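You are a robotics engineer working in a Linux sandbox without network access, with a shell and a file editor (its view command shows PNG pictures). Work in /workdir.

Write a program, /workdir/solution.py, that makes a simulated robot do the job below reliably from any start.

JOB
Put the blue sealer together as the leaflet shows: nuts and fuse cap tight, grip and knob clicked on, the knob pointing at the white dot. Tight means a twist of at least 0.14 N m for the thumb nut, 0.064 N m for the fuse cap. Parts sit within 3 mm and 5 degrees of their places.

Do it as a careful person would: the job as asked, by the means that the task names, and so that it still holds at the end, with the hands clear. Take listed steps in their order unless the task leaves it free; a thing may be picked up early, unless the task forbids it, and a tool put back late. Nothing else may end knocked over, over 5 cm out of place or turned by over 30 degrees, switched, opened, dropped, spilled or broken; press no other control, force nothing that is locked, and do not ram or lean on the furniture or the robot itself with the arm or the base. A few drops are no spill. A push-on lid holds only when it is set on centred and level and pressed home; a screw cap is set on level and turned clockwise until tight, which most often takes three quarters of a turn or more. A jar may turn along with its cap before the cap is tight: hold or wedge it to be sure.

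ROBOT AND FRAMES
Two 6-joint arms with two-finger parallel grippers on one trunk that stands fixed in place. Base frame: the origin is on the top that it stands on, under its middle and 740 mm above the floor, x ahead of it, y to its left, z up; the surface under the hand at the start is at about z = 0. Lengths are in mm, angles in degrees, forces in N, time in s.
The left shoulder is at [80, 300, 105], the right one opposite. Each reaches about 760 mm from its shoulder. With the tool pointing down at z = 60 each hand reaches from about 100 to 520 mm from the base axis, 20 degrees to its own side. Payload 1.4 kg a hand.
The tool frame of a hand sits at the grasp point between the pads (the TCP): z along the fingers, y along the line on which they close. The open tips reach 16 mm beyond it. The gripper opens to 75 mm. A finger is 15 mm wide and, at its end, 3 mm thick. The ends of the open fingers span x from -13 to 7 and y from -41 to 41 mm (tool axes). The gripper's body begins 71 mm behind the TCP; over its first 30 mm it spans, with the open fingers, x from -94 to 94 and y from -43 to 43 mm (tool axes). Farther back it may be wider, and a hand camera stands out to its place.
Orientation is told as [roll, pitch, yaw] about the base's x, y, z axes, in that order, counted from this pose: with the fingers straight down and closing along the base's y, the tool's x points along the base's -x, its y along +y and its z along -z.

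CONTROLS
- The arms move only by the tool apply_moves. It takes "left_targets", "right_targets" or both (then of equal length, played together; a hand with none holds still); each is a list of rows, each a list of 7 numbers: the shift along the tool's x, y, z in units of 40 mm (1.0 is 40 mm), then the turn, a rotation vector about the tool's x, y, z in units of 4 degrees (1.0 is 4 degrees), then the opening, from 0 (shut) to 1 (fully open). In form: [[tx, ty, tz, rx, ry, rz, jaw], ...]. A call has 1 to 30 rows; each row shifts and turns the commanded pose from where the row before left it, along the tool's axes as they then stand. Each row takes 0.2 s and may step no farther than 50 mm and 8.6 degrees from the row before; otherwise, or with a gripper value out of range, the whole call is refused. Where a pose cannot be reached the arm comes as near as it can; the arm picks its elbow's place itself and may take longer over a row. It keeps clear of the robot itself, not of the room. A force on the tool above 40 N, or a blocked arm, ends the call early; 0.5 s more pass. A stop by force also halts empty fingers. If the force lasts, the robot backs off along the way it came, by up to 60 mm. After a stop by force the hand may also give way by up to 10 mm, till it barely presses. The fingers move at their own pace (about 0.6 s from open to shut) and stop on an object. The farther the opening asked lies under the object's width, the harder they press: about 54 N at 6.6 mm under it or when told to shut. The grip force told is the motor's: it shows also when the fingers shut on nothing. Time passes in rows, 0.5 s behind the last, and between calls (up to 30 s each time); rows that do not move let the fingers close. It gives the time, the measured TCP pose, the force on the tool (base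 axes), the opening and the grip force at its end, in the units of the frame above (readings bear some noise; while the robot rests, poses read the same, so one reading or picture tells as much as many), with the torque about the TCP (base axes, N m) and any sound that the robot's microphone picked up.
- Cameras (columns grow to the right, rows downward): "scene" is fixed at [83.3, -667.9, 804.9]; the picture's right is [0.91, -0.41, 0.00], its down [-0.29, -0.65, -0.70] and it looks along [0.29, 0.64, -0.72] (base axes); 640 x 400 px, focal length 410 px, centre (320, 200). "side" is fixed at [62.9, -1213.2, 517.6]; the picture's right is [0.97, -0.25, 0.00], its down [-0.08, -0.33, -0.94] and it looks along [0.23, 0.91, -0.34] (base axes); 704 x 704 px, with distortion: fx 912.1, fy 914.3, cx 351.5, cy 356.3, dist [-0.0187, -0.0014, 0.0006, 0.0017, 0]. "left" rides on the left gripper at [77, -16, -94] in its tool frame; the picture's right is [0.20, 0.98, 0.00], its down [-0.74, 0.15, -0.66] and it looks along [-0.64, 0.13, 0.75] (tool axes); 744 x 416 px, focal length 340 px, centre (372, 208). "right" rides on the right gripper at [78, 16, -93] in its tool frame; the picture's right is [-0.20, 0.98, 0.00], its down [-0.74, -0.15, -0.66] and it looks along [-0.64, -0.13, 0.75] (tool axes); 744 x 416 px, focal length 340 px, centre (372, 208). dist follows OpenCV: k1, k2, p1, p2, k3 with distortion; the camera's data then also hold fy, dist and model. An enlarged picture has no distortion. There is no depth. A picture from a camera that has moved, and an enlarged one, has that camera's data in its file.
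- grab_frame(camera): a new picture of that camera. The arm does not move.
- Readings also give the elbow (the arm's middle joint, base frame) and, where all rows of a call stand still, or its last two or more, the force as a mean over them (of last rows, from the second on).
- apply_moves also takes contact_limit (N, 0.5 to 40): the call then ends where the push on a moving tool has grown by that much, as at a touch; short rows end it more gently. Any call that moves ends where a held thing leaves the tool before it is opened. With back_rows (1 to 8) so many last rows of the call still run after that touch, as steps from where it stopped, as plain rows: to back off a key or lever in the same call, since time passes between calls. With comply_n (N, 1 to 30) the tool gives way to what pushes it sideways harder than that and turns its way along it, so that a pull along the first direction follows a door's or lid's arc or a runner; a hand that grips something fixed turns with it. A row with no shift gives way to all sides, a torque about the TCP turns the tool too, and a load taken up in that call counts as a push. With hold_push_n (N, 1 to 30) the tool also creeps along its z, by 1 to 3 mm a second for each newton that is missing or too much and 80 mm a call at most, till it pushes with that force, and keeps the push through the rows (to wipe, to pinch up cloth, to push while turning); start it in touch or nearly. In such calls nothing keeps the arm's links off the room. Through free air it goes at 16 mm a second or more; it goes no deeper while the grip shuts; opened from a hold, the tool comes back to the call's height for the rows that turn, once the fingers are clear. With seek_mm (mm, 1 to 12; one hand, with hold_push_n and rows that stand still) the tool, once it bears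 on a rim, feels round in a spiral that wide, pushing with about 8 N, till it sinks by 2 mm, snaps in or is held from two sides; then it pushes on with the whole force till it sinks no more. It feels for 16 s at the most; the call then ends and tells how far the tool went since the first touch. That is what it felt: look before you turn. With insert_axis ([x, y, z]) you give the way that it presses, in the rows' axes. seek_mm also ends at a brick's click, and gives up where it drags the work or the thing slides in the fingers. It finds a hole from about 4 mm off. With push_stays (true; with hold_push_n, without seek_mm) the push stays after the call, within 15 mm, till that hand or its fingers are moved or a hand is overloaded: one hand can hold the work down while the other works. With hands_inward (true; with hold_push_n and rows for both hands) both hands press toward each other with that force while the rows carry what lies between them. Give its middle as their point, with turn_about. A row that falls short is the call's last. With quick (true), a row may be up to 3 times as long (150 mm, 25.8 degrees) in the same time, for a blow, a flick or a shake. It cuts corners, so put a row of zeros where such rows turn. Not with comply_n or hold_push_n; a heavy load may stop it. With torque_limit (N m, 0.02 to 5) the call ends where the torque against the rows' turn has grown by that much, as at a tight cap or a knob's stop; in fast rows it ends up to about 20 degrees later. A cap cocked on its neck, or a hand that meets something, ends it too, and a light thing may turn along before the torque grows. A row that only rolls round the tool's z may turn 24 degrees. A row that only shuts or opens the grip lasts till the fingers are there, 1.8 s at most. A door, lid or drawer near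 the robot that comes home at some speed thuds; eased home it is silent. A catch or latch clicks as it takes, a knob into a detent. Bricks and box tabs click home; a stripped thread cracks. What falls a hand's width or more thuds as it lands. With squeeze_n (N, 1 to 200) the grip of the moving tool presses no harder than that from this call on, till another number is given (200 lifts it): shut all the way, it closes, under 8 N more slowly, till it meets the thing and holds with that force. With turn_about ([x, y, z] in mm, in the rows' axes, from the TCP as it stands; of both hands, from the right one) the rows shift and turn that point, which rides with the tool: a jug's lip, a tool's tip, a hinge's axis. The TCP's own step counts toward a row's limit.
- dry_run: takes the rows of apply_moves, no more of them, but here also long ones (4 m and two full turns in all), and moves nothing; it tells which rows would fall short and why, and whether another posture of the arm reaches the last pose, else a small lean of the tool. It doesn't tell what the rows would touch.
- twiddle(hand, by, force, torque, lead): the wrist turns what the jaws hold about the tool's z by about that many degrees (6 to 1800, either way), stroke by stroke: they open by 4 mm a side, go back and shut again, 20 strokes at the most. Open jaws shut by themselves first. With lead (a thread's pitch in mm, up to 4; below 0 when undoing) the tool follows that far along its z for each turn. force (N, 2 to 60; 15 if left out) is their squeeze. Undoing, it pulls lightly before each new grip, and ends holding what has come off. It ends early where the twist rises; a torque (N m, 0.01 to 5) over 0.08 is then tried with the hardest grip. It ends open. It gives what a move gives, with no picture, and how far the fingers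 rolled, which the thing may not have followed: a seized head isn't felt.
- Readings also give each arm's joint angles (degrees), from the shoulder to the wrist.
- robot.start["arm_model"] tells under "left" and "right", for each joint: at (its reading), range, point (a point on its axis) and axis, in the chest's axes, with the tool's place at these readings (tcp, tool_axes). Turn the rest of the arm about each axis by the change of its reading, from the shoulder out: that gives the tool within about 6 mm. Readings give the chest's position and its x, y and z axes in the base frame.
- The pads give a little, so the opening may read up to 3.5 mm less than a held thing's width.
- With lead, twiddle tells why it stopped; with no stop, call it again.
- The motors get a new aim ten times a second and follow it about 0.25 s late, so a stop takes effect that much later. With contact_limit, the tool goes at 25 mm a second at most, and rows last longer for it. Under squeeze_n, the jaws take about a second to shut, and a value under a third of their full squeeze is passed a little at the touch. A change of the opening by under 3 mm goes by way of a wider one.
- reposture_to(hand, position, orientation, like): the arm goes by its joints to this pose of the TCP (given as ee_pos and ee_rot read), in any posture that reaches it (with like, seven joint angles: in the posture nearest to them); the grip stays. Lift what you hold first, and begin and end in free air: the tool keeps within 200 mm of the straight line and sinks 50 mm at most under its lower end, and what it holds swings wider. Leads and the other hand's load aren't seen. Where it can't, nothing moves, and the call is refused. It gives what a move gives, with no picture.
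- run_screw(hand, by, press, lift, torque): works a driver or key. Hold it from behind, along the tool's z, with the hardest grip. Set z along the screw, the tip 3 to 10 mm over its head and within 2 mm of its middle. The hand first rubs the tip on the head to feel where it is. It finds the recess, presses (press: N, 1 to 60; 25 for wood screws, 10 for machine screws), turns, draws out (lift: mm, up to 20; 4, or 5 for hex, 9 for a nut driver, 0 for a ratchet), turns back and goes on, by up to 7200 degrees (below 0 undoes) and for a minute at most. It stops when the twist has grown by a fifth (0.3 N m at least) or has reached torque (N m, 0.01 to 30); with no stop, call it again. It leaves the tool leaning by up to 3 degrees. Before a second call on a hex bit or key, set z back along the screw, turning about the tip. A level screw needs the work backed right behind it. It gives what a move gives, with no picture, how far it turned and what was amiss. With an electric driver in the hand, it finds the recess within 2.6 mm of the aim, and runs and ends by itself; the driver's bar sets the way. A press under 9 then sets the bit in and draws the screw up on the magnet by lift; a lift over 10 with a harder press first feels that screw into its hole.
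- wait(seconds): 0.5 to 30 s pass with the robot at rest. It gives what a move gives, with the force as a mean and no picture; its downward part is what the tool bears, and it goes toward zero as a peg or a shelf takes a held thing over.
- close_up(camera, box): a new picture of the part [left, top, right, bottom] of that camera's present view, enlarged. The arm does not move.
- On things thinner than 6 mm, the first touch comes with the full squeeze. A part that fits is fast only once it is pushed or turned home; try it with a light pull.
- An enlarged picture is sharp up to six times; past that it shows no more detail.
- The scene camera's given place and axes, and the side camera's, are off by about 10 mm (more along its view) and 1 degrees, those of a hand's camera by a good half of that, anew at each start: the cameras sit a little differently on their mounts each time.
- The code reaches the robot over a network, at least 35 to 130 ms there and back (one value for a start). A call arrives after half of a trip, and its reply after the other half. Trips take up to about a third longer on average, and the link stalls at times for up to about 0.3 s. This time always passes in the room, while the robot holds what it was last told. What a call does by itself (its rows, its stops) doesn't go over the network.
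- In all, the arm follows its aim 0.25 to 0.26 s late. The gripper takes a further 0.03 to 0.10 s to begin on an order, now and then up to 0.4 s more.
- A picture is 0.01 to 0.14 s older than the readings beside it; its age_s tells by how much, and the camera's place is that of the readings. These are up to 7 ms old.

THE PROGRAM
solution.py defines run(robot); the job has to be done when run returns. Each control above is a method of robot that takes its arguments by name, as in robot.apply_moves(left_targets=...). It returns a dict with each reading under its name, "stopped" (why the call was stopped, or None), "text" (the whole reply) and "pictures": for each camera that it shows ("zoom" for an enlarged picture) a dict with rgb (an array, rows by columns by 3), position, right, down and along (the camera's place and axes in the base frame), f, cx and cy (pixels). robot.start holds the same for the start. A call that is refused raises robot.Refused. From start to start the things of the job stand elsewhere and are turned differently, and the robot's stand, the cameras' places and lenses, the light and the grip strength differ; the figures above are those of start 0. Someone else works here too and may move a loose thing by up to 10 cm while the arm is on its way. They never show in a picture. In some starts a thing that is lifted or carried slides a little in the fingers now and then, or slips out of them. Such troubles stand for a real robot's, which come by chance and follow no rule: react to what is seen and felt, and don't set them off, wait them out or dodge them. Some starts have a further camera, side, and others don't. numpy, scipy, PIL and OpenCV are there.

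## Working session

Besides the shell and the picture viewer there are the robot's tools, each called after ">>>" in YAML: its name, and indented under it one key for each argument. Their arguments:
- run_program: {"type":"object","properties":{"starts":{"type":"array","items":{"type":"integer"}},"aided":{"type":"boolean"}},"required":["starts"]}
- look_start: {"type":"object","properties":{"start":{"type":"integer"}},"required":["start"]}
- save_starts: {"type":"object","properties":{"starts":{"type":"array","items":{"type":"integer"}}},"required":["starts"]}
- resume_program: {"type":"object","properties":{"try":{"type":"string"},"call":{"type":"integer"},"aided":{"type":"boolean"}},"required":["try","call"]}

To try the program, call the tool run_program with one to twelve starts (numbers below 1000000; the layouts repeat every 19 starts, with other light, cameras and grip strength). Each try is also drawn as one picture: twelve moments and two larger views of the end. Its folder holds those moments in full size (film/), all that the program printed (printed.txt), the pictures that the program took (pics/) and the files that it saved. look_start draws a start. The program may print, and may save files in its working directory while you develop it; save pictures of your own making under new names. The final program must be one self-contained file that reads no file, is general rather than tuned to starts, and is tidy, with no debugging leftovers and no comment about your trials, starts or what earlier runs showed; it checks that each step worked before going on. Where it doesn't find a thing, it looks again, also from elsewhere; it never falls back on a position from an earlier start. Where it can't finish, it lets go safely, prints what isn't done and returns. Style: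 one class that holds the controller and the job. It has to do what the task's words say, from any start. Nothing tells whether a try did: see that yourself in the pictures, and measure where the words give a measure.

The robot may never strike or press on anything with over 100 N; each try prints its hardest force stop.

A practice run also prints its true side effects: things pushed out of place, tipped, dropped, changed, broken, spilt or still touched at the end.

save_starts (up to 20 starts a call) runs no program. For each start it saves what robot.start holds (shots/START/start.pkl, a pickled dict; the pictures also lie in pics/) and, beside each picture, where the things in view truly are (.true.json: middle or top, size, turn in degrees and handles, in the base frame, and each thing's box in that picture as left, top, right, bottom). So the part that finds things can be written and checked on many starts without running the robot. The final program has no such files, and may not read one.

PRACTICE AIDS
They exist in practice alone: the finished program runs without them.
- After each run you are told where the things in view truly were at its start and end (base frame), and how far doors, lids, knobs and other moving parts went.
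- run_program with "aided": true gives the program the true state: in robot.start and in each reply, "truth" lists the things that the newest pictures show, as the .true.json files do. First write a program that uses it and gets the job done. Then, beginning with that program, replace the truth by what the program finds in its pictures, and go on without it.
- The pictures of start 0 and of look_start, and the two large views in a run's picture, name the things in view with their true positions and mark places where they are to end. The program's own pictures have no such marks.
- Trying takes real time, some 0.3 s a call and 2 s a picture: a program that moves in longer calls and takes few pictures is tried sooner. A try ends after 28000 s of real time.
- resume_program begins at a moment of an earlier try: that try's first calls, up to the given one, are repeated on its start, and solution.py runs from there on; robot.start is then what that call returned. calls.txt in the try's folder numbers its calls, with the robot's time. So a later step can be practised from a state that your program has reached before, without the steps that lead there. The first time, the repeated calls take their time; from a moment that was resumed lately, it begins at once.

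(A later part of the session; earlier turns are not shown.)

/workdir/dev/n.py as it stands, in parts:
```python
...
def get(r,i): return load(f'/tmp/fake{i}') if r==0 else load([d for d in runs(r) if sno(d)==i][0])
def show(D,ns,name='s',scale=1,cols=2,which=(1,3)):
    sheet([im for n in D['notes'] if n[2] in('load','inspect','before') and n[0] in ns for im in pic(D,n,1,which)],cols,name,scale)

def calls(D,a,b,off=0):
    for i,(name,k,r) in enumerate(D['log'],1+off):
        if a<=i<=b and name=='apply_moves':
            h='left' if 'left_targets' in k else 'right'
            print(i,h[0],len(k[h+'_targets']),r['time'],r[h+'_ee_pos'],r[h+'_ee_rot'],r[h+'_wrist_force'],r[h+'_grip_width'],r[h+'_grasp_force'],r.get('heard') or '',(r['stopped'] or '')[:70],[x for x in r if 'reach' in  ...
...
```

```bash
cd /workdir; cat src/f_plan.py src/g_handle.py src/h_fit.py
```

```text
    # -------- planning

    def toil(self, hand, tools, lift):
        """How hard it is for a hand to be at each of some poses and to lift from there."""
        steep = -tools[..., 2, 2] > 0.57
        toil, tools = np.full(steep.shape, np.inf), tools[steep]
        joints = joints_for(self.roots[hand], tools)
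        leeway = np.minimum(self.leeway(hand, joints), self.leeway(hand, joints_for(self.roots[hand], shift(*lift) @ tools)))
        tilt = np.degrees(np.arccos(-tools[:, 2, 2].clip(-1, 1)))
        toil[steep] = np.where(leeway > 4, (tilt / 25) ** 2 + (1 - leeway / 20).clip(0) ** 2 + (joints[:, 5] / 150) ** 2, np.inf)
        return toil

    def options(self, hand, part, poses, lifts, room, allowed=True):
        """For each grasp, the toil at the best of some poses of a part at which the hand keeps clear of things,
        and that pose. The hand has to be clear, with `room` beside the part, after each of the lifts too."""
        kind = part.kind
        tools = poses[:, None] @ kind.grasps
        toil = np.where(allowed, self.toil(hand, tools, lifts[-1]) + kind.awkward / 2, np.inf)
        costs, ranked = np.full(toil.shape, np.inf), np.argsort(toil, axis=None)[:np.isfinite(toil).sum()]
        for first in range(0, len(ranked), 400):
            some = np.unravel_index(ranked[first:first + 400], toil.shape)
            clear = np.min([self.clearance(hand, joints_for(self.roots[hand], shift(*lift) @ tools[some]), kind.width + 2 * room, (), [part], PARKED)
                            for lift in lifts], 0)
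            costs[some] = toil[some] + np.where(clear > 0.3, 2 / clear.clip(1), np.inf)
            if np.isfinite(costs).sum() > 100:
                break
        return costs.min(0), poses[costs.argmin(0)]

    def taking(self, hand, part, pose):
        return self.options(hand, part, pose @ part.kind.turns, np.outer([0, 20], UP), 4)

    def fitting(self, hand, part, goal):
        kind = part.kind
        lifts = np.outer([kind.drop, kind.entry + 8], self.base[:3, :3] @ kind.way)
        return self.options(hand, part, self.base @ goal @ kind.turns, lifts, 2, ~kind.rough)

    def resting_places(self, part):
        """Poses on the table where a part may be set down, well clear of all else."""
        kind, middle = part.kind, 0.6 * self.base[1, 3]
        x, y, yaw = self.random.uniform((130, middle - 300, 0), (480, middle + 300, kind.period), (700, 3)).T
        poses = shift(x, y) @ turn(Z, yaw) @ kind.rests[-1]
        gaps = self.gaps(apply(poses, kind.balls[:, :3]), kind.balls[:, 3], [part], floor=False).min(1)
        return poses[(gaps > 22) & (y > self.base[1, 3] - 330)][:200]

    def plan(self, parts, goal):
        """Which of some like parts to take next, with which hand and grasp, and where to put it:
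        at its goal or, where a new grasp or the other hand does better, at a place on the table."""
        kind, plans = parts[0].kind, []
        fits = {hand: self.fitting(hand, parts[0], goal) for hand in SIDES}
        takes = {(part, hand): self.taking(hand, part, part.pose) for part in parts for hand in SIDES}

        def consider(puts, extra, final):
            for (part, hand), (costs, poses) in takes.items():
                total = costs + puts[hand][0]
                best = total.argmin()
                plans.append(SimpleNamespace(cost=total[best] + extra, part=part, hand=hand, grasp=kind.grasps[best],
                                             start=poses[best], end=puts[hand][1][best], final=final))

        def roughly(hand, costs):
            best = np.argsort(costs)[:40]
            tools = (places[:, None] @ kind.turns[::2 - kind.long])[:, :, None] @ kind.grasps[best]
            return (self.toil(hand, tools, 20 * UP) + costs[best]).min((1, 2))

        consider(fits, 0, True)
        if min(plan.cost for plan in plans) > 4:
            places = self.resting_places(parts[0])
            there = np.min([roughly(hand, costs) for (_, hand), (costs, _) in takes.items()], 0)
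            onward = np.min([roughly(hand, fits[hand][0]) for hand in SIDES], 0)
            for place in places[np.argsort(there + onward.clip(0, 20))[:5]]:
                puts = {hand: self.taking(hand, parts[0], place) for hand in SIDES}
                consider(puts, 1.5 + min(20, *((puts[hand][0] + fits[hand][0]).min() for hand in SIDES)), False)
        best = min(plans, key=lambda plan: plan.cost)
        if not np.isfinite(best.cost):
            raise Setback(f"the {kind.name} can't be brought to its place")
        return best

    # -------- handling

    def surroundings(self, kind, pose, margin):
        return apply(pose, grid(*np.transpose([kind.low - margin, kind.high + margin])))

    def pick(self, plan):
        """Takes hold of a part and lifts it."""
        hand, part, kind = plan.hand, plan.part, plan.part.kind
        self.park(OTHER[hand])
        part.pose, grasp = plan.start, plan.grasp
        above = self.posture(hand, part.pose @ grasp @ shift(z=-45))
        openings = np.arange(min(kind.width + 40, FULL_OPENING), kind.width + 7, -8)
        self.jaw[hand] = max(openings, key=lambda opening: min(8, self.clearance(hand, above, opening)[0]))
        self.go(hand, above)
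        view = self.look(hand, self.surroundings(kind, part.pose, 14))
        pose, score = self.refind(view, part, 7)
        self.note("before", kind.name, score, step_between(part.pose, pose), view.n, pose)
        if score < 0.25:
            raise Setback(f"the {kind.name} is not where it was")
        part.pose, tool = pose, pose @ grasp
        goal = self.posture(hand, tool)
        openings = np.arange(kind.width + 14, kind.width + 5, -2)
        self.jaw[hand] = max(openings, key=lambda opening: min(3, self.clearance(hand, goal, opening, (), [part])[0]))
        deep = (apply(inverse(grasp), [grasp[:3, 3] * [1, 1, 0] + kind.high * UP])[0, Z] - TIP - 4).clip(-22, -7)
        self.glide(hand, tool @ shift(z=deep - 12), pace=10)
        self.arrive(hand, tool @ shift(z=deep), 1.3)
        self.glide(hand, tool, pace=2.5)
        self.grip(hand, 0, squeeze_n=kind.squeeze)
        part.in_hand = inverse(self.tool(hand)) @ pose
        part.in_hand[Y, 3] -= apply(part.in_hand, [(grasp @ shift(z=TIP - 3))[:3, 3]])[0, Y]
        self.note("gripped", kind.name, self.opening(hand), step_between(inverse(grasp), part.in_hand))
        if not -4.5 < self.opening(hand) - kind.width < 3:
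            raise Setback(f"the {kind.name} was not caught")
        part.pose, self.load[hand] = None, part
        self.glide(hand, shift(z=16) @ self.tool(hand))
        self.glide(hand, shift(z=30) @ self.tool(hand), pace=10)

    def sight_base(self, hand, points):
        """A whole picture, one enlarged round some points, and the base's pose as they show it."""
        views = [self.look(hand), self.look(hand, points)]
        loads = [(part.kind.bodies, self.tool(holder) @ part.in_hand, 2.0) for holder, part in self.load.items() if part is not None]
        seen = [SimpleNamespace(**{**vars(view), "blockers": view.blockers + loads}) for view in views]
        guess, slack = levelled(self.base, BASE_HEIGHT), (12, 12, 5, 0.8, 0.8, 3)
        pose = search(seen[:1], self.sealer, self.base, steps_round(self.base, seen[0], spaced(8, 1), spaced(4, 4), yaw=spaced(1.5, 1.5)), 1.5)[0]
        pose = fit(seen[:1], self.sealer, guess, slack, 6, pose)[0]
        pose, score = fit(seen, self.sealer, guess, slack, 5, pose)
        self.note("base", score, step_between(guess, pose), views[0].n, pose)
        if score < 0.3:
            raise Setback("the base was not made out")
        return views, pose

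    def observe(self, hand, points, watched=True):
        """Pictures of work on the base from the working hand and from the other, brought into line by the base."""
        views, self.base = self.sight_base(hand, points)
        if watched:
            more, base = self.sight_base(OTHER[hand], points)
            for view in more:
                view.camera = self.base @ inverse(base) @ view.camera
            views += more
        for view in views:
            view.blockers = view.blockers + [(self.sealer, self.base, -0.5)]
        return views

    def watch(self, hand, kind, pose):
        """Sends a hand to where its camera sees a part from another side than the other hand's does."""
        points = apply(pose, grid(np.linspace(kind.low[X], kind.high[X], 5), [0], [kind.high[Z]]))
        self.jaw[hand] = FULL_OPENING
        self.go(hand, self.vantage(hand, np.vstack([points, points - 15 * UP]), (200, 400), across=True)[0])

    def sight_load(self, hand, views):
        """Brings up to date how a part sits in the hand."""
        part, tool = self.load[hand], self.tool(hand)
        kind, guess = part.kind, tool @ part.in_hand
        pinch = tool @ shift(z=TIP - 4)
        x, z, tilt = grid(spaced(7.2, 0.8), spaced(6.4, 0.8), spaced(12, 1.5)).T
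        steps = step_between(guess, pinch @ shift(x, 0, z) @ turn(Y, tilt) @ inverse(pinch) @ guess)
        pose = search(views[1::2], kind.bodies, guess, steps, 2.5)[0]
        pose, score = fit(views if kind.long else views[1::2], kind.bodies, guess, (3, 1, 2, 1, 2, 1.5), 6, pose, tool)
        self.note("load", kind.name, score, step_between(pinch, pose @ inverse(guess) @ pinch), [v.n for v in views], pose, self.base, [likeness(v, kind.bodies, pose) for v in views[1::2]])
        part.in_hand = inverse(tool) @ pose

    def tool_for(self, hand, goal, lift):
        """The tool's pose that holds its load `lift` short of a goal on the base."""
        part = self.load[hand]
        return self.base @ shift(*lift * part.kind.way) @ goal @ inverse(part.in_hand)

    def misses(self, kind, pose, goal):
        """How far a part's ends are from their places at most: along the way that it comes, and across it."""
        gaps = apply(inverse(self.base) @ pose, kind.ends) - apply(goal, kind.ends)
        return (gaps @ kind.way).max(), length(np.cross(gaps, kind.way)).max()

    def measure(self, hand, goal):
        """Looks at the load and the base, and tells how the load misses its goal."""
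        part = self.load[hand]
        points = [self.surroundings(part.kind, pose, 8) for pose in (self.base @ goal, self.tool(hand) @ part.in_hand)]
        self.sight_load(hand, self.observe(hand, np.vstack(points)))
        self.note("misses", *self.misses(part.kind, self.tool(hand) @ part.in_hand, goal), step_between(self.base @ goal, self.tool(hand) @ part.in_hand))
        return self.misses(part.kind, self.tool(hand) @ part.in_hand, goal)

    def let_go(self, hand):
        """Opens the fingers and lifts them clear."""
        part = self.load[hand]
        self.grip(hand, part.kind.width + 8)
        self.load[hand], part.pose, part.in_hand = None, self.tool(hand) @ part.in_hand, None
        self.withdraw(hand)

    def withdraw(self, hand):
        self.glide(hand, shift(z=12) @ self.tool(hand), pace=3)
        self.glide(hand, shift(z=28) @ self.tool(hand), pace=10)

    def set_down(self, hand, pose):
        """Stands the load on the table."""
        tool = pose @ inverse(self.load[hand].in_hand)
        self.go(hand, self.posture(hand, shift(z=30) @ tool))
        self.glide(hand, shift(z=-3) @ tool)
        part = self.load[hand]
        self.let_go(hand)
        part.pose = pose

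    def fetch(self, kind, goal):
        """Gets a part into a hand in a grasp that suits its goal. Tells the hand and how the part is to be turned there."""
        for _ in range(5):
            plan = self.plan(self.locate(kind), goal)
            if not self.examine(plan.part, plan.hand):
                continue
            plan = self.plan([plan.part], goal)
            self.note("plan", kind.name, plan.hand, plan.cost, plan.final, -(plan.start @ plan.grasp)[2, 2], -(plan.end @ plan.grasp)[2, 2])
            base = self.base
            self.pick(plan)
            if plan.final:
                return plan.hand, inverse(base) @ plan.end
            self.set_down(plan.hand, plan.end)
        raise Setback(f"the {kind.name} could not be taken in a way that suits its place")

    def inspect(self, hand, part, goal, watched=True):
        """Looks how a part that has been let go misses its goal."""
        kind = part.kind
        self.grip(hand, FULL_OPENING)
        views = self.observe(hand, self.surroundings(kind, self.base @ goal, 14), watched)
        guess = self.base @ goal
        lifts = self.base @ shift(*np.outer(np.arange(-2, kind.entry + 2, 0.5), kind.way).T) @ goal
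        pose = search(views[1::2], kind.bodies, guess, step_between(guess, lifts), 2)[0]
        slack = (2, 2, 3, 2, 2, 4) if watched else (0.3, 0.3, 3, 1, 1, 4)
        part.pose, score = fit(views if kind.long else views[1::2], kind.bodies, pose, slack, 8)
        self.note("inspect", kind.name, score, step_between(guess, part.pose), [v.n for v in views], part.pose, self.base, [likeness(v, kind.bodies, part.pose) for v in views[1::2]])
        if score < 0.3:
            raise Setback(f"the {kind.name} is not to be seen in its place")
        return self.misses(kind, part.pose, goal)

    # -------- fitting

    def line_up(self, hand, goal):
        """Brings the load just in front of its place."""
        part = self.load[hand]
        for attempt in range(3):
            self.arrive(hand, self.tool_for(hand, goal, part.kind.entry + 3), 0.8, apply(part.in_hand, part.kind.balls[:, :3]))
            if self.measure(hand, goal)[1] < 1 + 0.3 * attempt:
                break

    def wiggle(self, hand, tool, middle, way, arm=np.inf):
        """Feels round in a spiral about a pose of the tool, across a way and, with an `arm`, turning about `middle`."""
        count = np.arange(1, 29)
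        size = np.interp(count, [0, 22, 28], [1, 4.5, 0])
        first = unit(np.cross(way, (1, 0, 0)))
        across = np.outer(size * np.cos(0.8 * count), first) + np.outer(size * np.sin(0.8 * count), np.cross(way, first))
        tools = shift(*(middle + across).T) @ turn(Z, np.degrees(size * np.sin(0.5 * count) / arm)) @ shift(*-middle) @ tool
        self.steer(hand, [self.posture(hand, pose) for pose in (*tools, tool)])

    def insert(self, hand, goal):
        """Brings the load into its place, as far as it is to be held."""
        part = self.load[hand]
        kind, way = part.kind, self.base[:3, :3] @ part.kind.way
        self.go(hand, self.posture(hand, shift(z=16) @ self.tool_for(hand, goal, kind.entry + 5)))
        self.watch(OTHER[hand], kind, self.base @ shift(*(kind.entry + 3) * kind.way) @ goal)
        self.measure(hand, goal)
        depth = max(kind.entry - 7, kind.drop - 2)
        for _ in range(3):
            self.line_up(hand, goal)
            self.glide(hand, self.tool_for(hand, goal, depth), pace=2)
            for tries in range(3):
                if tries:
                    self.wiggle(hand, self.tool_for(hand, goal, depth), place_of(self.base @ goal), way, 100 if kind.long and way[Z] > 0.5 else np.inf)
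                short, aside = self.measure(hand, goal)
                if short < kind.entry - 1.6 and aside < 2.5:
                    self.glide(hand, self.tool_for(hand, goal, kind.drop - 1.5), pace=2.5)
                    return
            self.glide(hand, self.tool_for(hand, goal, kind.entry + 6))
        raise Setback(f"the {kind.name} does not go in")

    def press(self, hand, tool, way, force):
        """Presses on from a pose of the tool, against a way, till it clicks or the force is reached."""
        clicks = self.clicks
        for depth in range(6, 80, 6):
            stopped = self.lead(hand, [self.posture(hand, shift(*-depth * way) @ tool)] * 2)
            self.note("press", depth, np.array(self.reply[hand + "_wrist_force"]), step_between(tool, self.tool(hand)), self.reply.get("heard"))
            sunk = place_of(tool - self.tool(hand)) @ way
            if stopped or self.clicks > clicks or self.reply[hand + "_wrist_force"] @ way > force or sunk > 9:
                break
        self.steer(hand, [self.posture(hand, self.tool(hand))] * 2)
        return self.clicks > clicks

    def strokes(self, axis, width):
        """The hand, and the tool's poses about an upright axis, for the longest and straightest stroke clockwise."""
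        yaws, found = np.arange(360, -360, -7.5), []
        for hand in SIDES:
            x, y, _ = place_of(axis) - place_of(self.roots[hand])
            radial = shift(*place_of(axis)) @ turn(Z, np.degrees(np.arctan2(y, x)))
            for outward, tilt in grid([0, 5, 10, 15], [0, -10, 10, -20, 20, -30, 30]):
                tools = radial @ turn(Y, -outward) @ turn(Z, yaws) @ turn(Y, tilt) @ DOWN @ shift(z=4 - TIP)
                free = np.isfinite(self.toil(hand, tools, 8 * UP))
                if free.any():
                    free[free] = self.clearance(hand, joints_for(self.roots[hand], tools[free]), width + 10, (), self.parts, PARKED) > 0
                    run = max(np.split(np.arange(len(yaws)), np.flatnonzero(np.diff(free)) + 1), key=lambda run: free[run].sum())
                    found.append((free[run].sum() / (1 + (outward / 8) ** 2 + (tilt / 20) ** 2), hand, tools[run]))
        worth, hand, tools = max(found, key=lambda option: option[0], default=(0, None, None))
        if not worth or len(tools) < 6:
            raise Setback("there is no room to turn the hand")
        return hand, tools

    def screw(self, part, goal):
        """Screws a part down, stroke by stroke with a light grip, then tightens it with the hardest."""
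        kind = part.kind
        head = shift(z=kind.high[Z] - 3.5)
        hand, tools = self.strokes(self.base @ goal @ head, kind.width)
        tools = inverse(self.base) @ tools
        self.note("strokes", hand, len(tools), np.degrees(np.arccos(-tools[[0, -1], 2, 2])))
        self.park(OTHER[hand])
        at, self.jaw[hand] = len(tools) // 2, kind.width + 11
        self.go(hand, self.posture(hand, self.base @ shift(z=kind.drop + 32) @ tools[at]))
        lift = self.inspect(hand, part, goal, False)[0]
        self.jaw[hand] = kind.width + 11
        self.glide(hand, self.base @ shift(z=lift + 22) @ tools[at], pace=10)
        self.arrive(hand, self.base @ shift(z=lift + 10) @ tools[at], 1.3)
        self.glide(hand, self.base @ shift(z=lift) @ tools[at])
        for _ in range(int(3200 / 7.5 / (len(tools) - 1)) + 3):
            postures = np.array([self.posture(hand, tool) for tool in self.base @ shift(z=lift) @ tools])
            self.steer(hand, [*postures[at:0:-3], postures[0]], quick=True)
            self.sag[hand] += (postures[0] - self.joints(hand)) / 2
            self.grip(hand, 0, squeeze_n=10)
            if abs(self.opening(hand) - kind.width) > 3:
                raise Setback(f"the fingers lost the {kind.name}")
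            stopped = self.lead(hand, [*postures[3:-1:3], postures[-1]], torque_limit=0.1 if kind.twist > 0.1 else 0.06, quick=True)
            at = abs(postures[:, 5] - self.joints(hand)[5]).argmin()
            self.note("stroke", at, self.reply[hand + "_torque"][Z], self.opening(hand), apply(inverse(self.base @ goal) @ self.tool(hand), [(0, 0, TIP)])[0], stopped and stopped[20:60], self.reply.get("heard"))
            lift = max(0.0, lift - at * 7.5 / 360 * 0.8)
            self.grip(hand, kind.width + 11)
            if stopped and "torque" in stopped:
                self.steer(hand, [*postures[at:0:-3], postures[0]], quick=True)
                twist = self.tighten(hand, postures, 0.07 + 1.6 * kind.twist)
                at = abs(postures[:, 5] - self.joints(hand)[5]).argmin()
                self.grip(hand, kind.width + 11)
                if twist:
                    self.withdraw(hand)
                    return hand, twist
        raise Setback(f"the {kind.name} does not get tight")

    def tighten(self, hand, postures, wanted):
        """Turns on in small steps till two readings running show the wanted twist, which it then tells."""
        self.grip(hand, 0, squeeze_n=200)
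        twists = [0.0]
        for share in np.arange(0.3, min(len(postures) - 1, 9), 0.3):
            posture = postures[int(share)] + share % 1 * (postures[int(share) + 1] - postures[int(share)])
            self.steer(hand, [posture] * 2)
            twists.append(self.reply[hand + "_torque"][Z])
            if np.mean(twists[-2:]) > wanted or twists[-1] > 1.3 * wanted:
                self.note("tight", np.round(twists, 2).tolist(), self.reply.get("heard"))
                return np.mean(twists[-2:])
        self.note("not tight", np.round(twists, 2).tolist())
        return None

    def install(self, kind, goal):
        """Does one step of the leaflet and checks it."""
        hand, goal = self.fetch(kind, goal)
        part = self.load[hand]
        self.insert(hand, goal)
        if kind.clicks or kind is PIN:
            self.press(hand, self.tool_for(hand, goal, 0), self.base[:3, :3] @ kind.way, 30 if kind.clicks else 8)
        self.measure(hand, goal)
        self.let_go(hand)
        short, aside = self.inspect(hand, part, goal)
        if kind.twist:
            hand, twist = self.screw(part, goal)
            short, aside = self.inspect(hand, part, goal, False)
        print(kind.name, np.round([short, aside], 1))
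        self.parts.remove(part)
        self.sealer = self.sealer + placed(kind.bodies, goal)
```

```bash
cd /workdir/dev; cat harness.py x8.py n.py mk.sh build.py; ls ../runs | tail -20
```

```text
import pickle, time, traceback
np.set_printoptions(precision=1, suppress=True, linewidth=170)
class Tap:
    def __init__(s, robot): s.robot = robot; s.start = robot.start; s.Refused = robot.Refused; s.n = 0; s.log = []; s.spent = {}
    def __getattr__(s, name):
        def f(**k):
            t = time.time(); r = getattr(s.robot, name)(**k); s.n += 1
            s.spent[name] = s.spent.get(name, 0) + time.time() - t
            s.log.append((name, k, {a: b for a, b in r.items() if a not in ('pictures',)}))
            return r
        return f
def packed(v):
    w = SimpleNamespace(**vars(v))
    if w.rgb.ndim == 3: w.rgb = cv2.imencode('.jpg', v.rgb, [cv2.IMWRITE_JPEG_QUALITY, 96, cv2.IMWRITE_JPEG_SAMPLING_FACTOR, cv2.IMWRITE_JPEG_SAMPLING_FACTOR_444])[1]
    return w
class Dev(SealerAssembly):
    views = []; notes = []
    def look(s, *a, **k):
        v = super().look(*a, **k); s.views.append(v); v.n = s.robot.n
        if len(s.views) > 9 and not any(s.views[-9] is w for w in s.survey_views): s.views[-9] = packed(s.views[-9])
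        return v
    def note(s, *w): s.notes.append((s.robot.n, s.reply['time'], *w))
    def dump(s):
        out = [packed(v) for v in s.views]
        pickle.dump(dict(notes=s.notes, fixtures=s.fixtures, limits=s.limits, parts=[(p.kind.name, p.pose) for p in s.parts], views=out, log=s.robot.log, offsets=s.offsets, roots=s.roots, mount=s.mount, base=s.base, start={k: v for k, v in s.robot.start.items()}), open('dev.pkl', 'wb'))
SHARED = {k.name: k for k, _ in STEPS} | dict(BOARD=BOARD, LEAFLET=LEAFLET)
class Pk(pickle.Pickler):
    def persistent_id(s, o): return next((n for n, k in SHARED.items() if k is o), None)
class Un(pickle.Unpickler):
    def persistent_load(s, n): return SHARED[n]
def checkpoint(s, **more):
    d = {k: v for k, v in vars(s).items() if k not in ('robot', 'survey_views', 'parts', 'load')}
    d['parts'] = [vars(p) for p in s.parts]; d['load'] = {h: None if p is None else s.parts.index(p) for h, p in s.load.items()}
    d['reply'] = {k: v for k, v in s.reply.items() if k != 'pictures'}
    Pk(open(f'state{s.robot.n}.pkl', 'wb')).dump((d, {**s.robot.start, 'pictures': {h: s.robot.start['pictures'][h] for h in SIDES}}, more, s.robot.n)); s.note('checkpoint', s.robot.n)
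def restore(robot):
    import glob
    for f in sorted(glob.glob('/workdir/runs/*/state*.pkl'))[::-1]:
        d, start, more, n = Un(open(f, 'rb')).load()
        if all(abs(np.subtract(d['reply'][h + '_ee_pos'], robot.start[h + '_ee_pos'])).max() < 6 for h in SIDES) and abs(d['reply']['time'] - robot.start['time']) < 20: break
    else: raise SystemError('no state')
    tap = Tap(robot); tap.start = start; tap.n = n; s = Dev(tap); vars(s).update(d); s.parts = [Part(**p) for p in d['parts']]
    s.load = {h: None if i is None else s.parts[i] for h, i in d['load'].items()}; s.more = more; s.reply = robot.start; return s
def run(robot):
    s = restore(robot) if robot.start['time'] > 1 else Dev(Tap(robot)); t = time.time()
    try: experiment(s)
    except Exception: traceback.print_exc()
    print('sim', round(s.reply['time']), 'cpu', round(time.process_time()), 'real', round(time.time() - t), {k: round(v) for k, v in s.robot.spent.items()}, 'calls', s.robot.n)
    s.dump()
def cached(s):
    import glob
    for f in sorted(glob.glob('/workdir/dev/cache/*.pkl')):
        D = pickle.load(open(f, 'rb'))
        if D['key'] == list(s.robot.start['left_ee_pos']) + list(s.robot.start['right_ee_pos']): break
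    else:
        s.calibrate(); s.survey(); return
    for hand in SIDES: s.play(hand, [shift(z=25) @ s.aim[hand]]); s.park(hand)
    s.offsets, s.mount, s.roots, s.base, s.limits = D['offsets'], D['mount'], D['roots'], D['base'], D['limits']; s.limits[0, 2] = 0
    s.fixtures = [({2: LEAFLET, 6: BOARD}[n], p) for n, p in D['fixtures']]; s.first_mount = dict(s.mount)
    for p, (n, pose) in zip(s.parts, D['parts']): p.pose = pose
def experiment(s):
    cached(s)
    odd = s.robot.start['left_ee_pos'] in ODD
    for i in ((0,1,4,5,6,7) if not odd else (4,9,10,11,12,13,14)):
        kind,goal=STEPS[i]
        try: s.install(kind,goal)
        except Setback as e:
            print(kind.name,'SETBACK',e);s.note('setback',str(e))
            for h in SIDES:
                if s.load[h] is not None: s.let_go(h)
                else: s.grip(h,min(75,s.opening(h)+10));s.withdraw(h)
ODD = [[396.6, 295.7, 129.5], [396.5, 296.0, 129.1], [392.2, 295.5, 123.1]]
from u import *
np.set_printoptions(precision=1)
def notes(D,a=0,b=1e9,skip=()):
    arr=[]
    for n in D['notes']:
        if not a<=n[0]<=b or n[2] in skip or n[2] in KINDS: continue
        if n[2]=='arrive':
            if n[3]==0: arr.append('|')
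            arr.append(f'{n[4]:.1f}');continue
        if arr: print('   arr',' '.join(arr));arr=[]
        if n[2]=='misses': print('    miss',np.round(n[3:5],1),n[5]);continue
        print(n[0],round(n[1]),*[(round(float(x),2) if isinstance(x,float) else [round(float(y),2) for y in x] if isinstance(x,list) else x) for x in n[2:] if not(isinstance(x,np.ndarray) and x.ndim>1 or isinstance(x,list) and isinstance(x[0],int) or x is None)])
KINDS={k.name:k for k,_ in STEPS}
def pic(D,n,scale=1,which=(1,3)):
    V={v.n:v for v in D['views']};poses=[x for x in n[4:] if isinstance(x,np.ndarray) and x.ndim==2]
    if n[2]=='before': return [overlay(V[n[6]],[(KINDS[n[3]].bodies,poses[0])],scale)]
    return [overlay(V[k],[(BASE,poses[1]),(KINDS[n[3]].bodies,poses[0])],scale) for j,k in enumerate(n[6]) if j in which]
def get(r,i): return load(f'/tmp/fake{i}') if r==0 else load([d for d in runs(r) if sno(d)==i][0])
def show(D,ns,name='s',scale=1,cols=2,which=(1,3)):
    sheet([im for n in D['notes'] if n[2] in('load','inspect','before') and n[0] in ns for im in pic(D,n,1,which)],cols,name,scale)

def calls(D,a,b,off=0):
    for i,(name,k,r) in enumerate(D['log'],1+off):
        if a<=i<=b and name=='apply_moves':
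            h='left' if 'left_targets' in k else 'right'
            print(i,h[0],len(k[h+'_targets']),r['time'],r[h+'_ee_pos'],r[h+'_ee_rot'],r[h+'_wrist_force'],r[h+'_grip_width'],r[h+'_grasp_force'],r.get('heard') or '',(r['stopped'] or '')[:70],[x for x in r if 'reach' in x] or '')
if __name__=='__main__':
    D=get(int(sys.argv[1]),int(sys.argv[2]));a,b=(map(int,sys.argv[3:5]) if len(sys.argv)>3 else (0,1e9));notes(D,a,b,('base',))
cd /workdir/dev; cat harness.py "$@" > /tmp/x.py; python build.py /tmp/x.py; python -m py_compile /workdir/solution.py
import glob,sys
src=''.join(open(f).read() for f in sorted(glob.glob('/workdir/src/[a-y]_*.py')))
open('/workdir/dev/lib.py','w').write(src)
if len(sys.argv)>1:
    open('/workdir/solution.py','w').write(src if sys.argv[1]=='final' else src+'\n\n'+open(sys.argv[1]).read())
012_start3
012_start6
013_start0
013_start13
013_start3
014_start0
014_start3
015_start0
015_start13
015_start3
016_start0
017_start0
018_start0
019_start0
020_start0
020_start10
020_start13
020_start16
020_start3
020_start5
```

```bash
cd /workdir/dev; export OMP_NUM_THREADS=1; cat u.py; python n.py 20 3 | cut -c1-220 | head -90
```

```text
import glob,pickle,sys,time,json
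import numpy as np,cv2
from PIL import Image
from lib import *
from util import last,run as rundir,pics,sheet
np.set_printoptions(precision=2,suppress=True,linewidth=170)
def campose(p):
    u,_,v=np.linalg.svd(np.array([p['right'],p['down'],p['along']]).T)
    M=shift(*p['position']);M[:3,:3]=u@v;return M
def overlay(view,items,scale=1,gamma=0.7):
    im=(255*(view.rgb/255)**gamma).astype(np.uint8)
    if scale!=1: im=cv2.resize(im,None,fx=scale,fy=scale,interpolation=cv2.INTER_CUBIC)
    for bodies,pose in items:
        o=outline(view,bodies,pose)
        if not len(o.points): continue
        g,s,_=match(trace(o,3),pose,0.8)
        for p,w in zip(o.pixels,s):
            q=((p+.5)*scale-.5).round().astype(int)
            im[q[1]:q[1]+2,q[0]:q[0]+2]=(0,255,0) if w>.5 else (255,0,0)
    return im
def start(i): return pickle.load(open(f'/workdir/shots/{i}/start.pkl','rb'))
from scipy.spatial import cKDTree
def calibrate(make,par,free,groups,reach=(5,3,2.5),slack=(20,20,20,10,10,10),prior=2.0,show=True):
    """groups: list of [views,pose,guess]; make(par,key) with key=view.key (same within group unless split)"""
    par0=dict(par)
    for rc in reach:
        cache={}
        def models(key):
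            if key not in cache: cache[key]=[make(par,key)]+[make({**par,k:par[k]+0.1},key) for k in free]
            return cache[key]
        H=np.eye(len(free))/prior**2;b=np.array([par0[k]-par[k] for k in free])/prior**2;sc=[];keep=[]
        for g in groups:
            rows=[]
            for v in g[0]:
                model,*alts=models(getattr(v,'key',None))
                o=outline(v,model,g[1])
                if not len(o.points): continue
                gap,sure,ch=match(trace(o,int(rc*1.5+1)),g[1],rc/2.5);J=np.zeros((len(gap),len(free)));eye=place_of(inverse(g[1])@v.camera)
                for k,alt in enumerate(alts):
                    for i in np.unique(o.owner):
                        a,m=alt[i],model[i]
                        if a.planes.shape==m.planes.shape and np.allclose(a.planes,m.planes) and a.soft==m.soft: continue
                        sel=o.owner==i;P=edges_of(a,eye,v.focal,0.7)[0]
                        q=P[cKDTree(P).query(o.points[sel])[1]]
                        J[sel,k]=((project(v,apply(g[1],q))-o.pixels[sel])*o.normals[sel]).sum(1)/0.1
                rows.append((gap,sure*o.weights/4,ch,J,sure))
            gap,w,ch,J,su=(np.concatenate(x) for x in zip(*rows));sc.append(su.mean())
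            K=np.diag(1/np.square(slack));A=np.linalg.inv(ch.T*w@ch+K);Bm=J.T*w@ch;c=ch.T@(w*gap)-K@step_between(g[2],g[1])
            H+=J.T*w@J-Bm@A@Bm.T;b+=J.T@(w*gap)-Bm@A@c;keep.append((A,Bm,c))
        d=np.linalg.solve(H,b)
        for g,(A,Bm,c) in zip(groups,keep): g[1]=g[1]@nudge(A@(c-Bm.T@d))
        for k,x in zip(free,d): par[k]+=x
    sd=np.sqrt(np.diag(np.linalg.inv(H)))
    if show: print(' '.join(f'{k}={par[k]:.2f}({s:.2f})' for k,s in zip(free,sd)));print('scores',np.round(sc,2))
    return par
def load(d):
    D=pickle.load(open(d+'/dev.pkl','rb'))
    for v in D['views']: v.rgb=cv2.imdecode(v.rgb,1)
    return D
def runs(*ns): return sorted([d for n in ns for d in rundir(n)],key=lambda d:int(d.split('start')[1]))
def sno(d): return int(d.split('start')[1])
def truth(i):
    sys.path.insert(0,'/workdir');from truth_tab import things
    return things(i%19)
def true_base(i):
    t=[t for t in truth(i) if t['name']=='sealer base'][0];return shift(*t['centre'][:2])@turn(Z,t['yaw'])@shift(-20,24,50)
def survey(i):
    d,off,mount,roots,base=pickle.load(open('/workdir/dev/cal.pkl','rb'))[i];D=load(d)
    class R: start=D['start']
    s=SealerAssembly(R);s.offsets,s.mount,s.roots,s.base=off,mount,roots,base;V=D['views'][4:]
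    for v in V:
        L=links(roots[v.hand],v.read+off[v.hand]);v.camera=L[6]@mount[v.hand];v.blockers=[(hand_bodies(75),L[6],1.5),(LINK_BODIES[1],L[1],0)]+v.blockers[2:]
    return s,V
def mosaic(V,z=0,area=((0,800),(-600,900)),sc=1.5):
    xs,ys=np.arange(*area[0],sc)[::-1],np.arange(*area[1],sc)[::-1];cells=grid(xs,ys,[z]).reshape(len(xs),len(ys),3);A=0;W=1e-30
    for v in V:
        c=cells[::4,::4];d=place_of(v.camera)-c;w=in_sight(v,c.reshape(-1,3)).reshape(c.shape[:2])*(unit(d)[...,2].clip(0))**12
        w=cv2.resize(cv2.erode(w,np.ones((2,2))),(len(ys),len(xs)))[...,None];A=A+w*sample(v.rgb,project(v,cells));W=W+w
    return (A/W).astype(np.uint8)
def revive(d):
    D=load(d)
    class R: start=D['start']
    s=SealerAssembly(R);s.offsets,s.mount,s.roots,s.base,s.limits=D['offsets'],D['mount'],D['roots'],D['base'],D['limits'];s.first_mount=dict(s.mount)
    s.fixtures=[({2:LEAFLET,6:BOARD}.get(len(b),b),p) for b,p in D['fixtures']]
    for p,(n,pose) in zip(s.parts,D['parts']): p.pose=pose
    return s,D
6 9 examined insulating bar [0.88] 6
6 9 plan insulating bar left 1.27 True 1.0 1.0
8 12 before insulating bar 0.91 [ 3.   1.2 -3.5  0.6 -0.2  0. ] 8
   arr | 0.7
12 18 gripped insulating bar 13.0 [ 1.  -0.   0.7 -0.  -0.1 -0. ]
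20 29 load insulating bar 0.89 [ 3.6 -0.6 -3.4 -1.  -5.1 -0.2] [0.75, 0.73]
    miss [34.7  1.7] [-1.2  0.1 27.   0.8 -6.3 -0.1]
   arr | 1.1 2.6 1.0
27 35 load insulating bar 0.86 [-0.1  0.1  0.3  0.  -0.1  0. ] [0.77, 0.9]
    miss [5.8 1.4] [-1.3  0.4  5.7  0.2  0.  -0.2]
   arr | 1.1 0.7
33 39 load insulating bar 0.92 [ 0.2  0.5 -0.4 -3.6  0.3 -0.1] [0.65, 0.91]
    miss [7.6 1. ] [-0.2  0.4  7.6  3.6  0.  -0.4]
38 42 load insulating bar 0.93 [-0.2 -0.1  0.3  1.3 -0.1 -0.1] [0.74, 0.53]
    miss [3.1 1. ] [-0.2  0.7  2.8 -1.1  0.2  0.3]
43 50 load insulating bar 0.95 [ 0.1  0.1 -0.2 -2.2 -0.1 -0.2] [0.77, 0.75]
    miss [3.3 1.2] [-0.3  1.   2.9  2.1  0.4  0.2]
48 57 load insulating bar 0.95 [-0.1  0.   0.  -0.3  0.1 -0.1] [0.79, 0.81]
    miss [3.5 1.2] [-0.5  1.   3.2 -0.   0.2  0.1]
   arr | 1.5 0.8
55 62 load insulating bar 0.89 [ 0.1  0.1 -0.1 -0.2  0.1  0.1] [0.73, 0.91]
    miss [6.8 2.9] [-2.7  0.3  6.6  0.5 -0.2 -0.6]
   arr | 0.8
60 65 load insulating bar 0.9 [-0.1 -0.2  0.4  2.8 -0.2  0.3] [0.73, 0.88]
    miss [7.9 1. ] [ 0.7 -0.5  7.8 -2.8 -0.1  0.2]
65 68 load insulating bar 0.91 [ 0.2  0.2 -0.4 -2.4  0.2 -0.1] [0.72, 0.89]
    miss [6.3 1.7] [ 0.5  1.6  5.8  1.7  0.4 -0. ]
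70 75 load insulating bar 0.95 [-0.2 -0.1  0.1 -0.2 -0.2 -0.3] [0.79, 0.69]
    miss [3.4 1. ] [-0.2  0.9  3.2 -0.2 -0.1  0. ]
75 83 load insulating bar 0.93 [0.1 0.  0.  1.  0.  0.2] [0.76, 0.77]
    miss [3.6 1.1] [-0.5  0.9  3.3 -1.3  0.3 -0.1]
   arr | 0.8 1.1 0.8
83 90 load insulating bar 0.89 [ 0.  -0.  -0.  -0.5  0.  -0. ] [0.75, 0.91]
    miss [6.3 1.3] [-1.2 -0.   6.1  0.7 -0.2 -0.3]
   arr | 1.3 1.4 0.7
90 96 load insulating bar 0.91 [ 0.1  0.3 -0.1 -1.3  0.2  0.1] [0.65, 0.91]
    miss [7.8 1.5] [-0.3  1.2  7.7  1.4 -0.1 -0.2]
   arr | 0.8 0.9 1.0
97 102 load insulating bar 0.9 [-0.1 -0.2  0.1  1.3 -0.2  0.1] [0.77, 0.87]
    miss [8.5 1.8] [-0.1 -1.6  8.4 -1.5 -0.1  0.2]
102 105 load insulating bar 0.95 [-0.2 -0.1 -0.  -0.6 -0.  -0.3] [0.78, 0.79]
    miss [3.6 0.8] [-0.6  0.5  3.3 -0.   0.2  0.1]
107 112 load insulating bar 0.93 [ 0.1  0.   0.1  0.6 -0.1  0. ] [0.79, 0.78]
    miss [3.8 1.1] [-0.6  0.9  3.2 -0.6  0.5  0. ]
112 120 load insulating bar 0.95 [-0.1 -0.  -0.1 -0.3  0.1 -0.1] [0.79, 0.81]
    miss [3.6 1.1] [-0.5  0.9  3.2  0.2  0.3 -0. ]
113 122 setback the insulating bar does not go in
122 138 examined heating element [0.84] 122
122 138 plan heating element left 22.69 False 0.98 0.98
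124 143 before heating element 0.59 [ 0.7  0.4 -0.7  0.   0.1 -0. ] 124
   arr | 0.8
128 149 gripped heating element 2.9 [ 0.   0.  -1.3  0.2  0.1 -0.1]
137 169 examined heating element [0.63] 137
137 169 plan heating element left 22.77 False 1.0 1.0
139 175 before heating element 0.67 [ 6.   0.9  0.2 -0.  -0.1 -0.3] 139
   arr | 1.7 0.9
144 182 gripped heating element 3.1 [ 0.3 -0.   0.5 -0.  -0.   0.1]
153 198 examined heating element [0.69] 153
153 198 plan heating element left 22.87 False 1.0 1.0
155 204 before heating element 0.67 [ 5.6 -0.9  0.3 -0.  -0.1 -0.2] 155
   arr | 0.9
159 209 gripped heating element 3.1 [ 0.5 -0.   0.2 -0.2 -0.1  0.3]
168 225 examined heating element [0.88] 168
168 225 plan heating element left 22.42 False 1.0 1.0
170 230 before heating element 0.66 [ 1.  -3.1 -0.4 -0.   0.  -0.5] 170
   arr | 0.5
174 236 gripped heating element 2.8 [ 0.2 -0.   1.  -0.1 -0.4  0.2]
183 252 examined heating element [0.82] 183
183 252 plan heating element left 22.41 False 1.0 1.0
185 258 before heating element 0.65 [ 1.8  0.  -0.4 -0.   0.  -0.1] 185
   arr | 0.4
189 264 gripped heating element 2.8 [ 0.5 -0.  -0.1 -0.1 -0.1  0.1]
196 274 setback the heating element could not be taken in a way that suits its place
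205 287 examined strip cover [0.91] 205
205 287 plan strip cover left 1.54 True 0.98 0.99
207 292 before strip cover 0.36 [-0.9  1.7  0.3  1.4  0.2  0.6] 207
   arr | 1.8 1.5 1.1
213 300 gripped strip cover 24.1 [-0.9 -0.1  0.3 -0.3 -0.2 -0.1]
221 310 load strip cover 0.8 [-1.  -0.4  1.1 -0.5  0.1  0.1] [0.66, 0.79]
    miss [35.1  3.5] [ 0.3 -2.6 34.5  1.5  0.6 -0.8]
   arr | 0.2
226 313 load strip cover 0.79 [-0.   0.   0.1  0.1 -0.1 -0. ] [0.7, 0.66]
    miss [22.2  1.5] [-1.4  0.1 21.9 -0.  -0.2 -0.4]
   arr | 0.9 0.4
232 317 load strip cover 0.8 [-0.  0.  0.  0.  0. -0.] [0.69, 0.68]
    miss [21.5  0.5] [-0.2 -0.4 21.5  0.1 -0.  -0.1]
237 320 load strip cover 0.79 [-0.  -0.  -0.1 -0.  -0.1  0. ] [0.67, 0.69]
    miss [12.8  0.1] [-0.1  0.1 12.8  0.2 -0.   0. ]
242 323 load strip cover 0.79 [-0.   0.  -0.  -0.1  0.1 -0. ] [0.69, 0.8]
    miss [-0.   0.4] [-0.1  0.3 -0.   0.2 -0.   0.1]
```

View /workdir/start0/pics/000_scene.png

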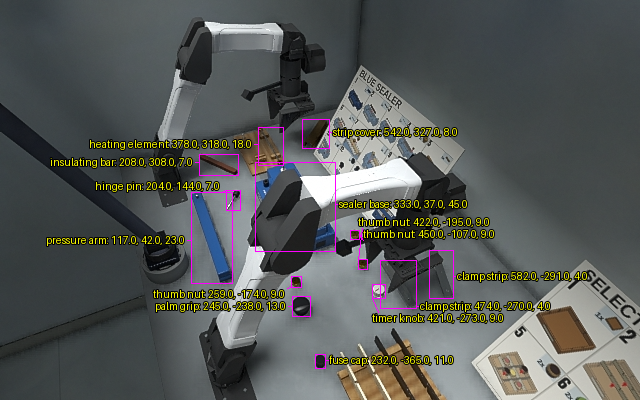

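```bash
cd /workdir/dev; export OMP_NUM_THREADS=1; python -c "
from n import *
D=get(20,3);calls(D,7,50);show(D,[20,38,43,112])"; cat ../runs/020_start3/printed.txt | head -20; ls ../runs/020_start3
```

```text
7 l 12 12.5 [115.8, 464.5, 73.0] [0.7, -1.9, 75.8] [0.2, -0.9, -0.4] 54.0 0.1   
9 l 3 13.9 [115.5, 466.0, 44.1] [0.7, -1.7, 76.6] [0.7, 0.0, 0.2] 27.9 0.2   
10 l 5 15.5 [115.5, 466.5, 32.0] [0.9, -1.5, 76.6] [-0.3, -0.7, -0.6] 27.9 0.0   
11 l 4 16.9 [115.4, 466.0, 22.5] [0.9, -1.7, 76.6] [0.3, -0.3, 0.3] 27.9 0.1   
12 l 1 18.0 [114.9, 465.5, 21.4] [0.8, -1.7, 76.7] [0.3, 0.3, 2.5] 13.0 51.2   
13 l 4 19.4 [114.9, 464.0, 37.8] [0.8, -2.0, 76.6] [-0.4, -1.3, -2.1] 13.0 51.3   
14 l 3 20.6 [117.2, 464.8, 69.4] [0.5, -3.0, 76.6] [0.3, -0.4, -1.1] 13.0 51.0   
15 l 14 25.0 [436.4, 337.9, 96.8] [-0.8, -1.3, 92.8] [-1.8, 0.4, -1.0] 13.0 50.4   
16 r 17 29.4 [335.0, 258.1, 154.1] [44.1, -30.7, -1.1] [0.1, 0.1, 0.8] 75.1 0.1   
21 l 5 32.1 [435.4, 341.8, 75.4] [-1.3, 4.6, 92.9] [-0.4, -0.5, 0.7] 13.0 51.1   
22 l 5 33.7 [438.6, 341.2, 76.4] [-1.8, 5.2, 92.6] [-0.1, -0.1, -0.1] 13.0 50.1   
23 l 5 35.3 [436.4, 342.4, 75.6] [-1.3, 5.0, 92.8] [0.8, 0.4, 0.3] 13.0 51.2   
28 l 5 37.8 [436.2, 344.6, 77.2] [-1.5, 5.0, 92.9] [-0.3, 0.3, 0.1] 13.0 51.1   
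29 l 5 39.4 [437.2, 343.5, 77.0] [-1.5, 4.8, 92.8] [-1.2, -0.5, 0.6] 13.0 50.5   
34 l 5 42.2 [435.8, 343.5, 73.0] [-4.9, 5.1, 92.9] [1.3, 0.1, 2.5] 13.0 50.9   
39 l 29 49.8 [436.1, 341.7, 72.2] [-3.8, 5.3, 92.6] [-2.3, 0.3, 0.7] 13.0 50.9   
44 l 29 57.2 [435.6, 341.3, 72.9] [-6.2, 5.1, 92.2] [-1.0, 1.1, 1.3] 13.0 51.6   
49 l 2 59.2 [435.5, 341.7, 79.3] [-6.1, 5.2, 92.3] [0.3, 0.2, -1.2] 13.0 51.2   
50 l 5 60.9 [437.6, 342.7, 77.5] [-6.1, 4.9, 92.2] [0.1, 0.1, 0.4] 13.0 51.0   
insulating bar SETBACK the insulating bar does not go in
heating element SETBACK the heating element could not be taken in a way that suits its place
strip cover [-0.2  0.5]
clamp strip [1.1 0.9]
clamp strip [0.4 1.1]
thumb nut [1.7 0.5]
sim 618 cpu 79 real 998 {'apply_moves': 699, 'close_up': 111, 'grab_frame': 103} calls 461
calls.txt
dev.pkl
film
film.png
pics
printed.txt
solution.py
```

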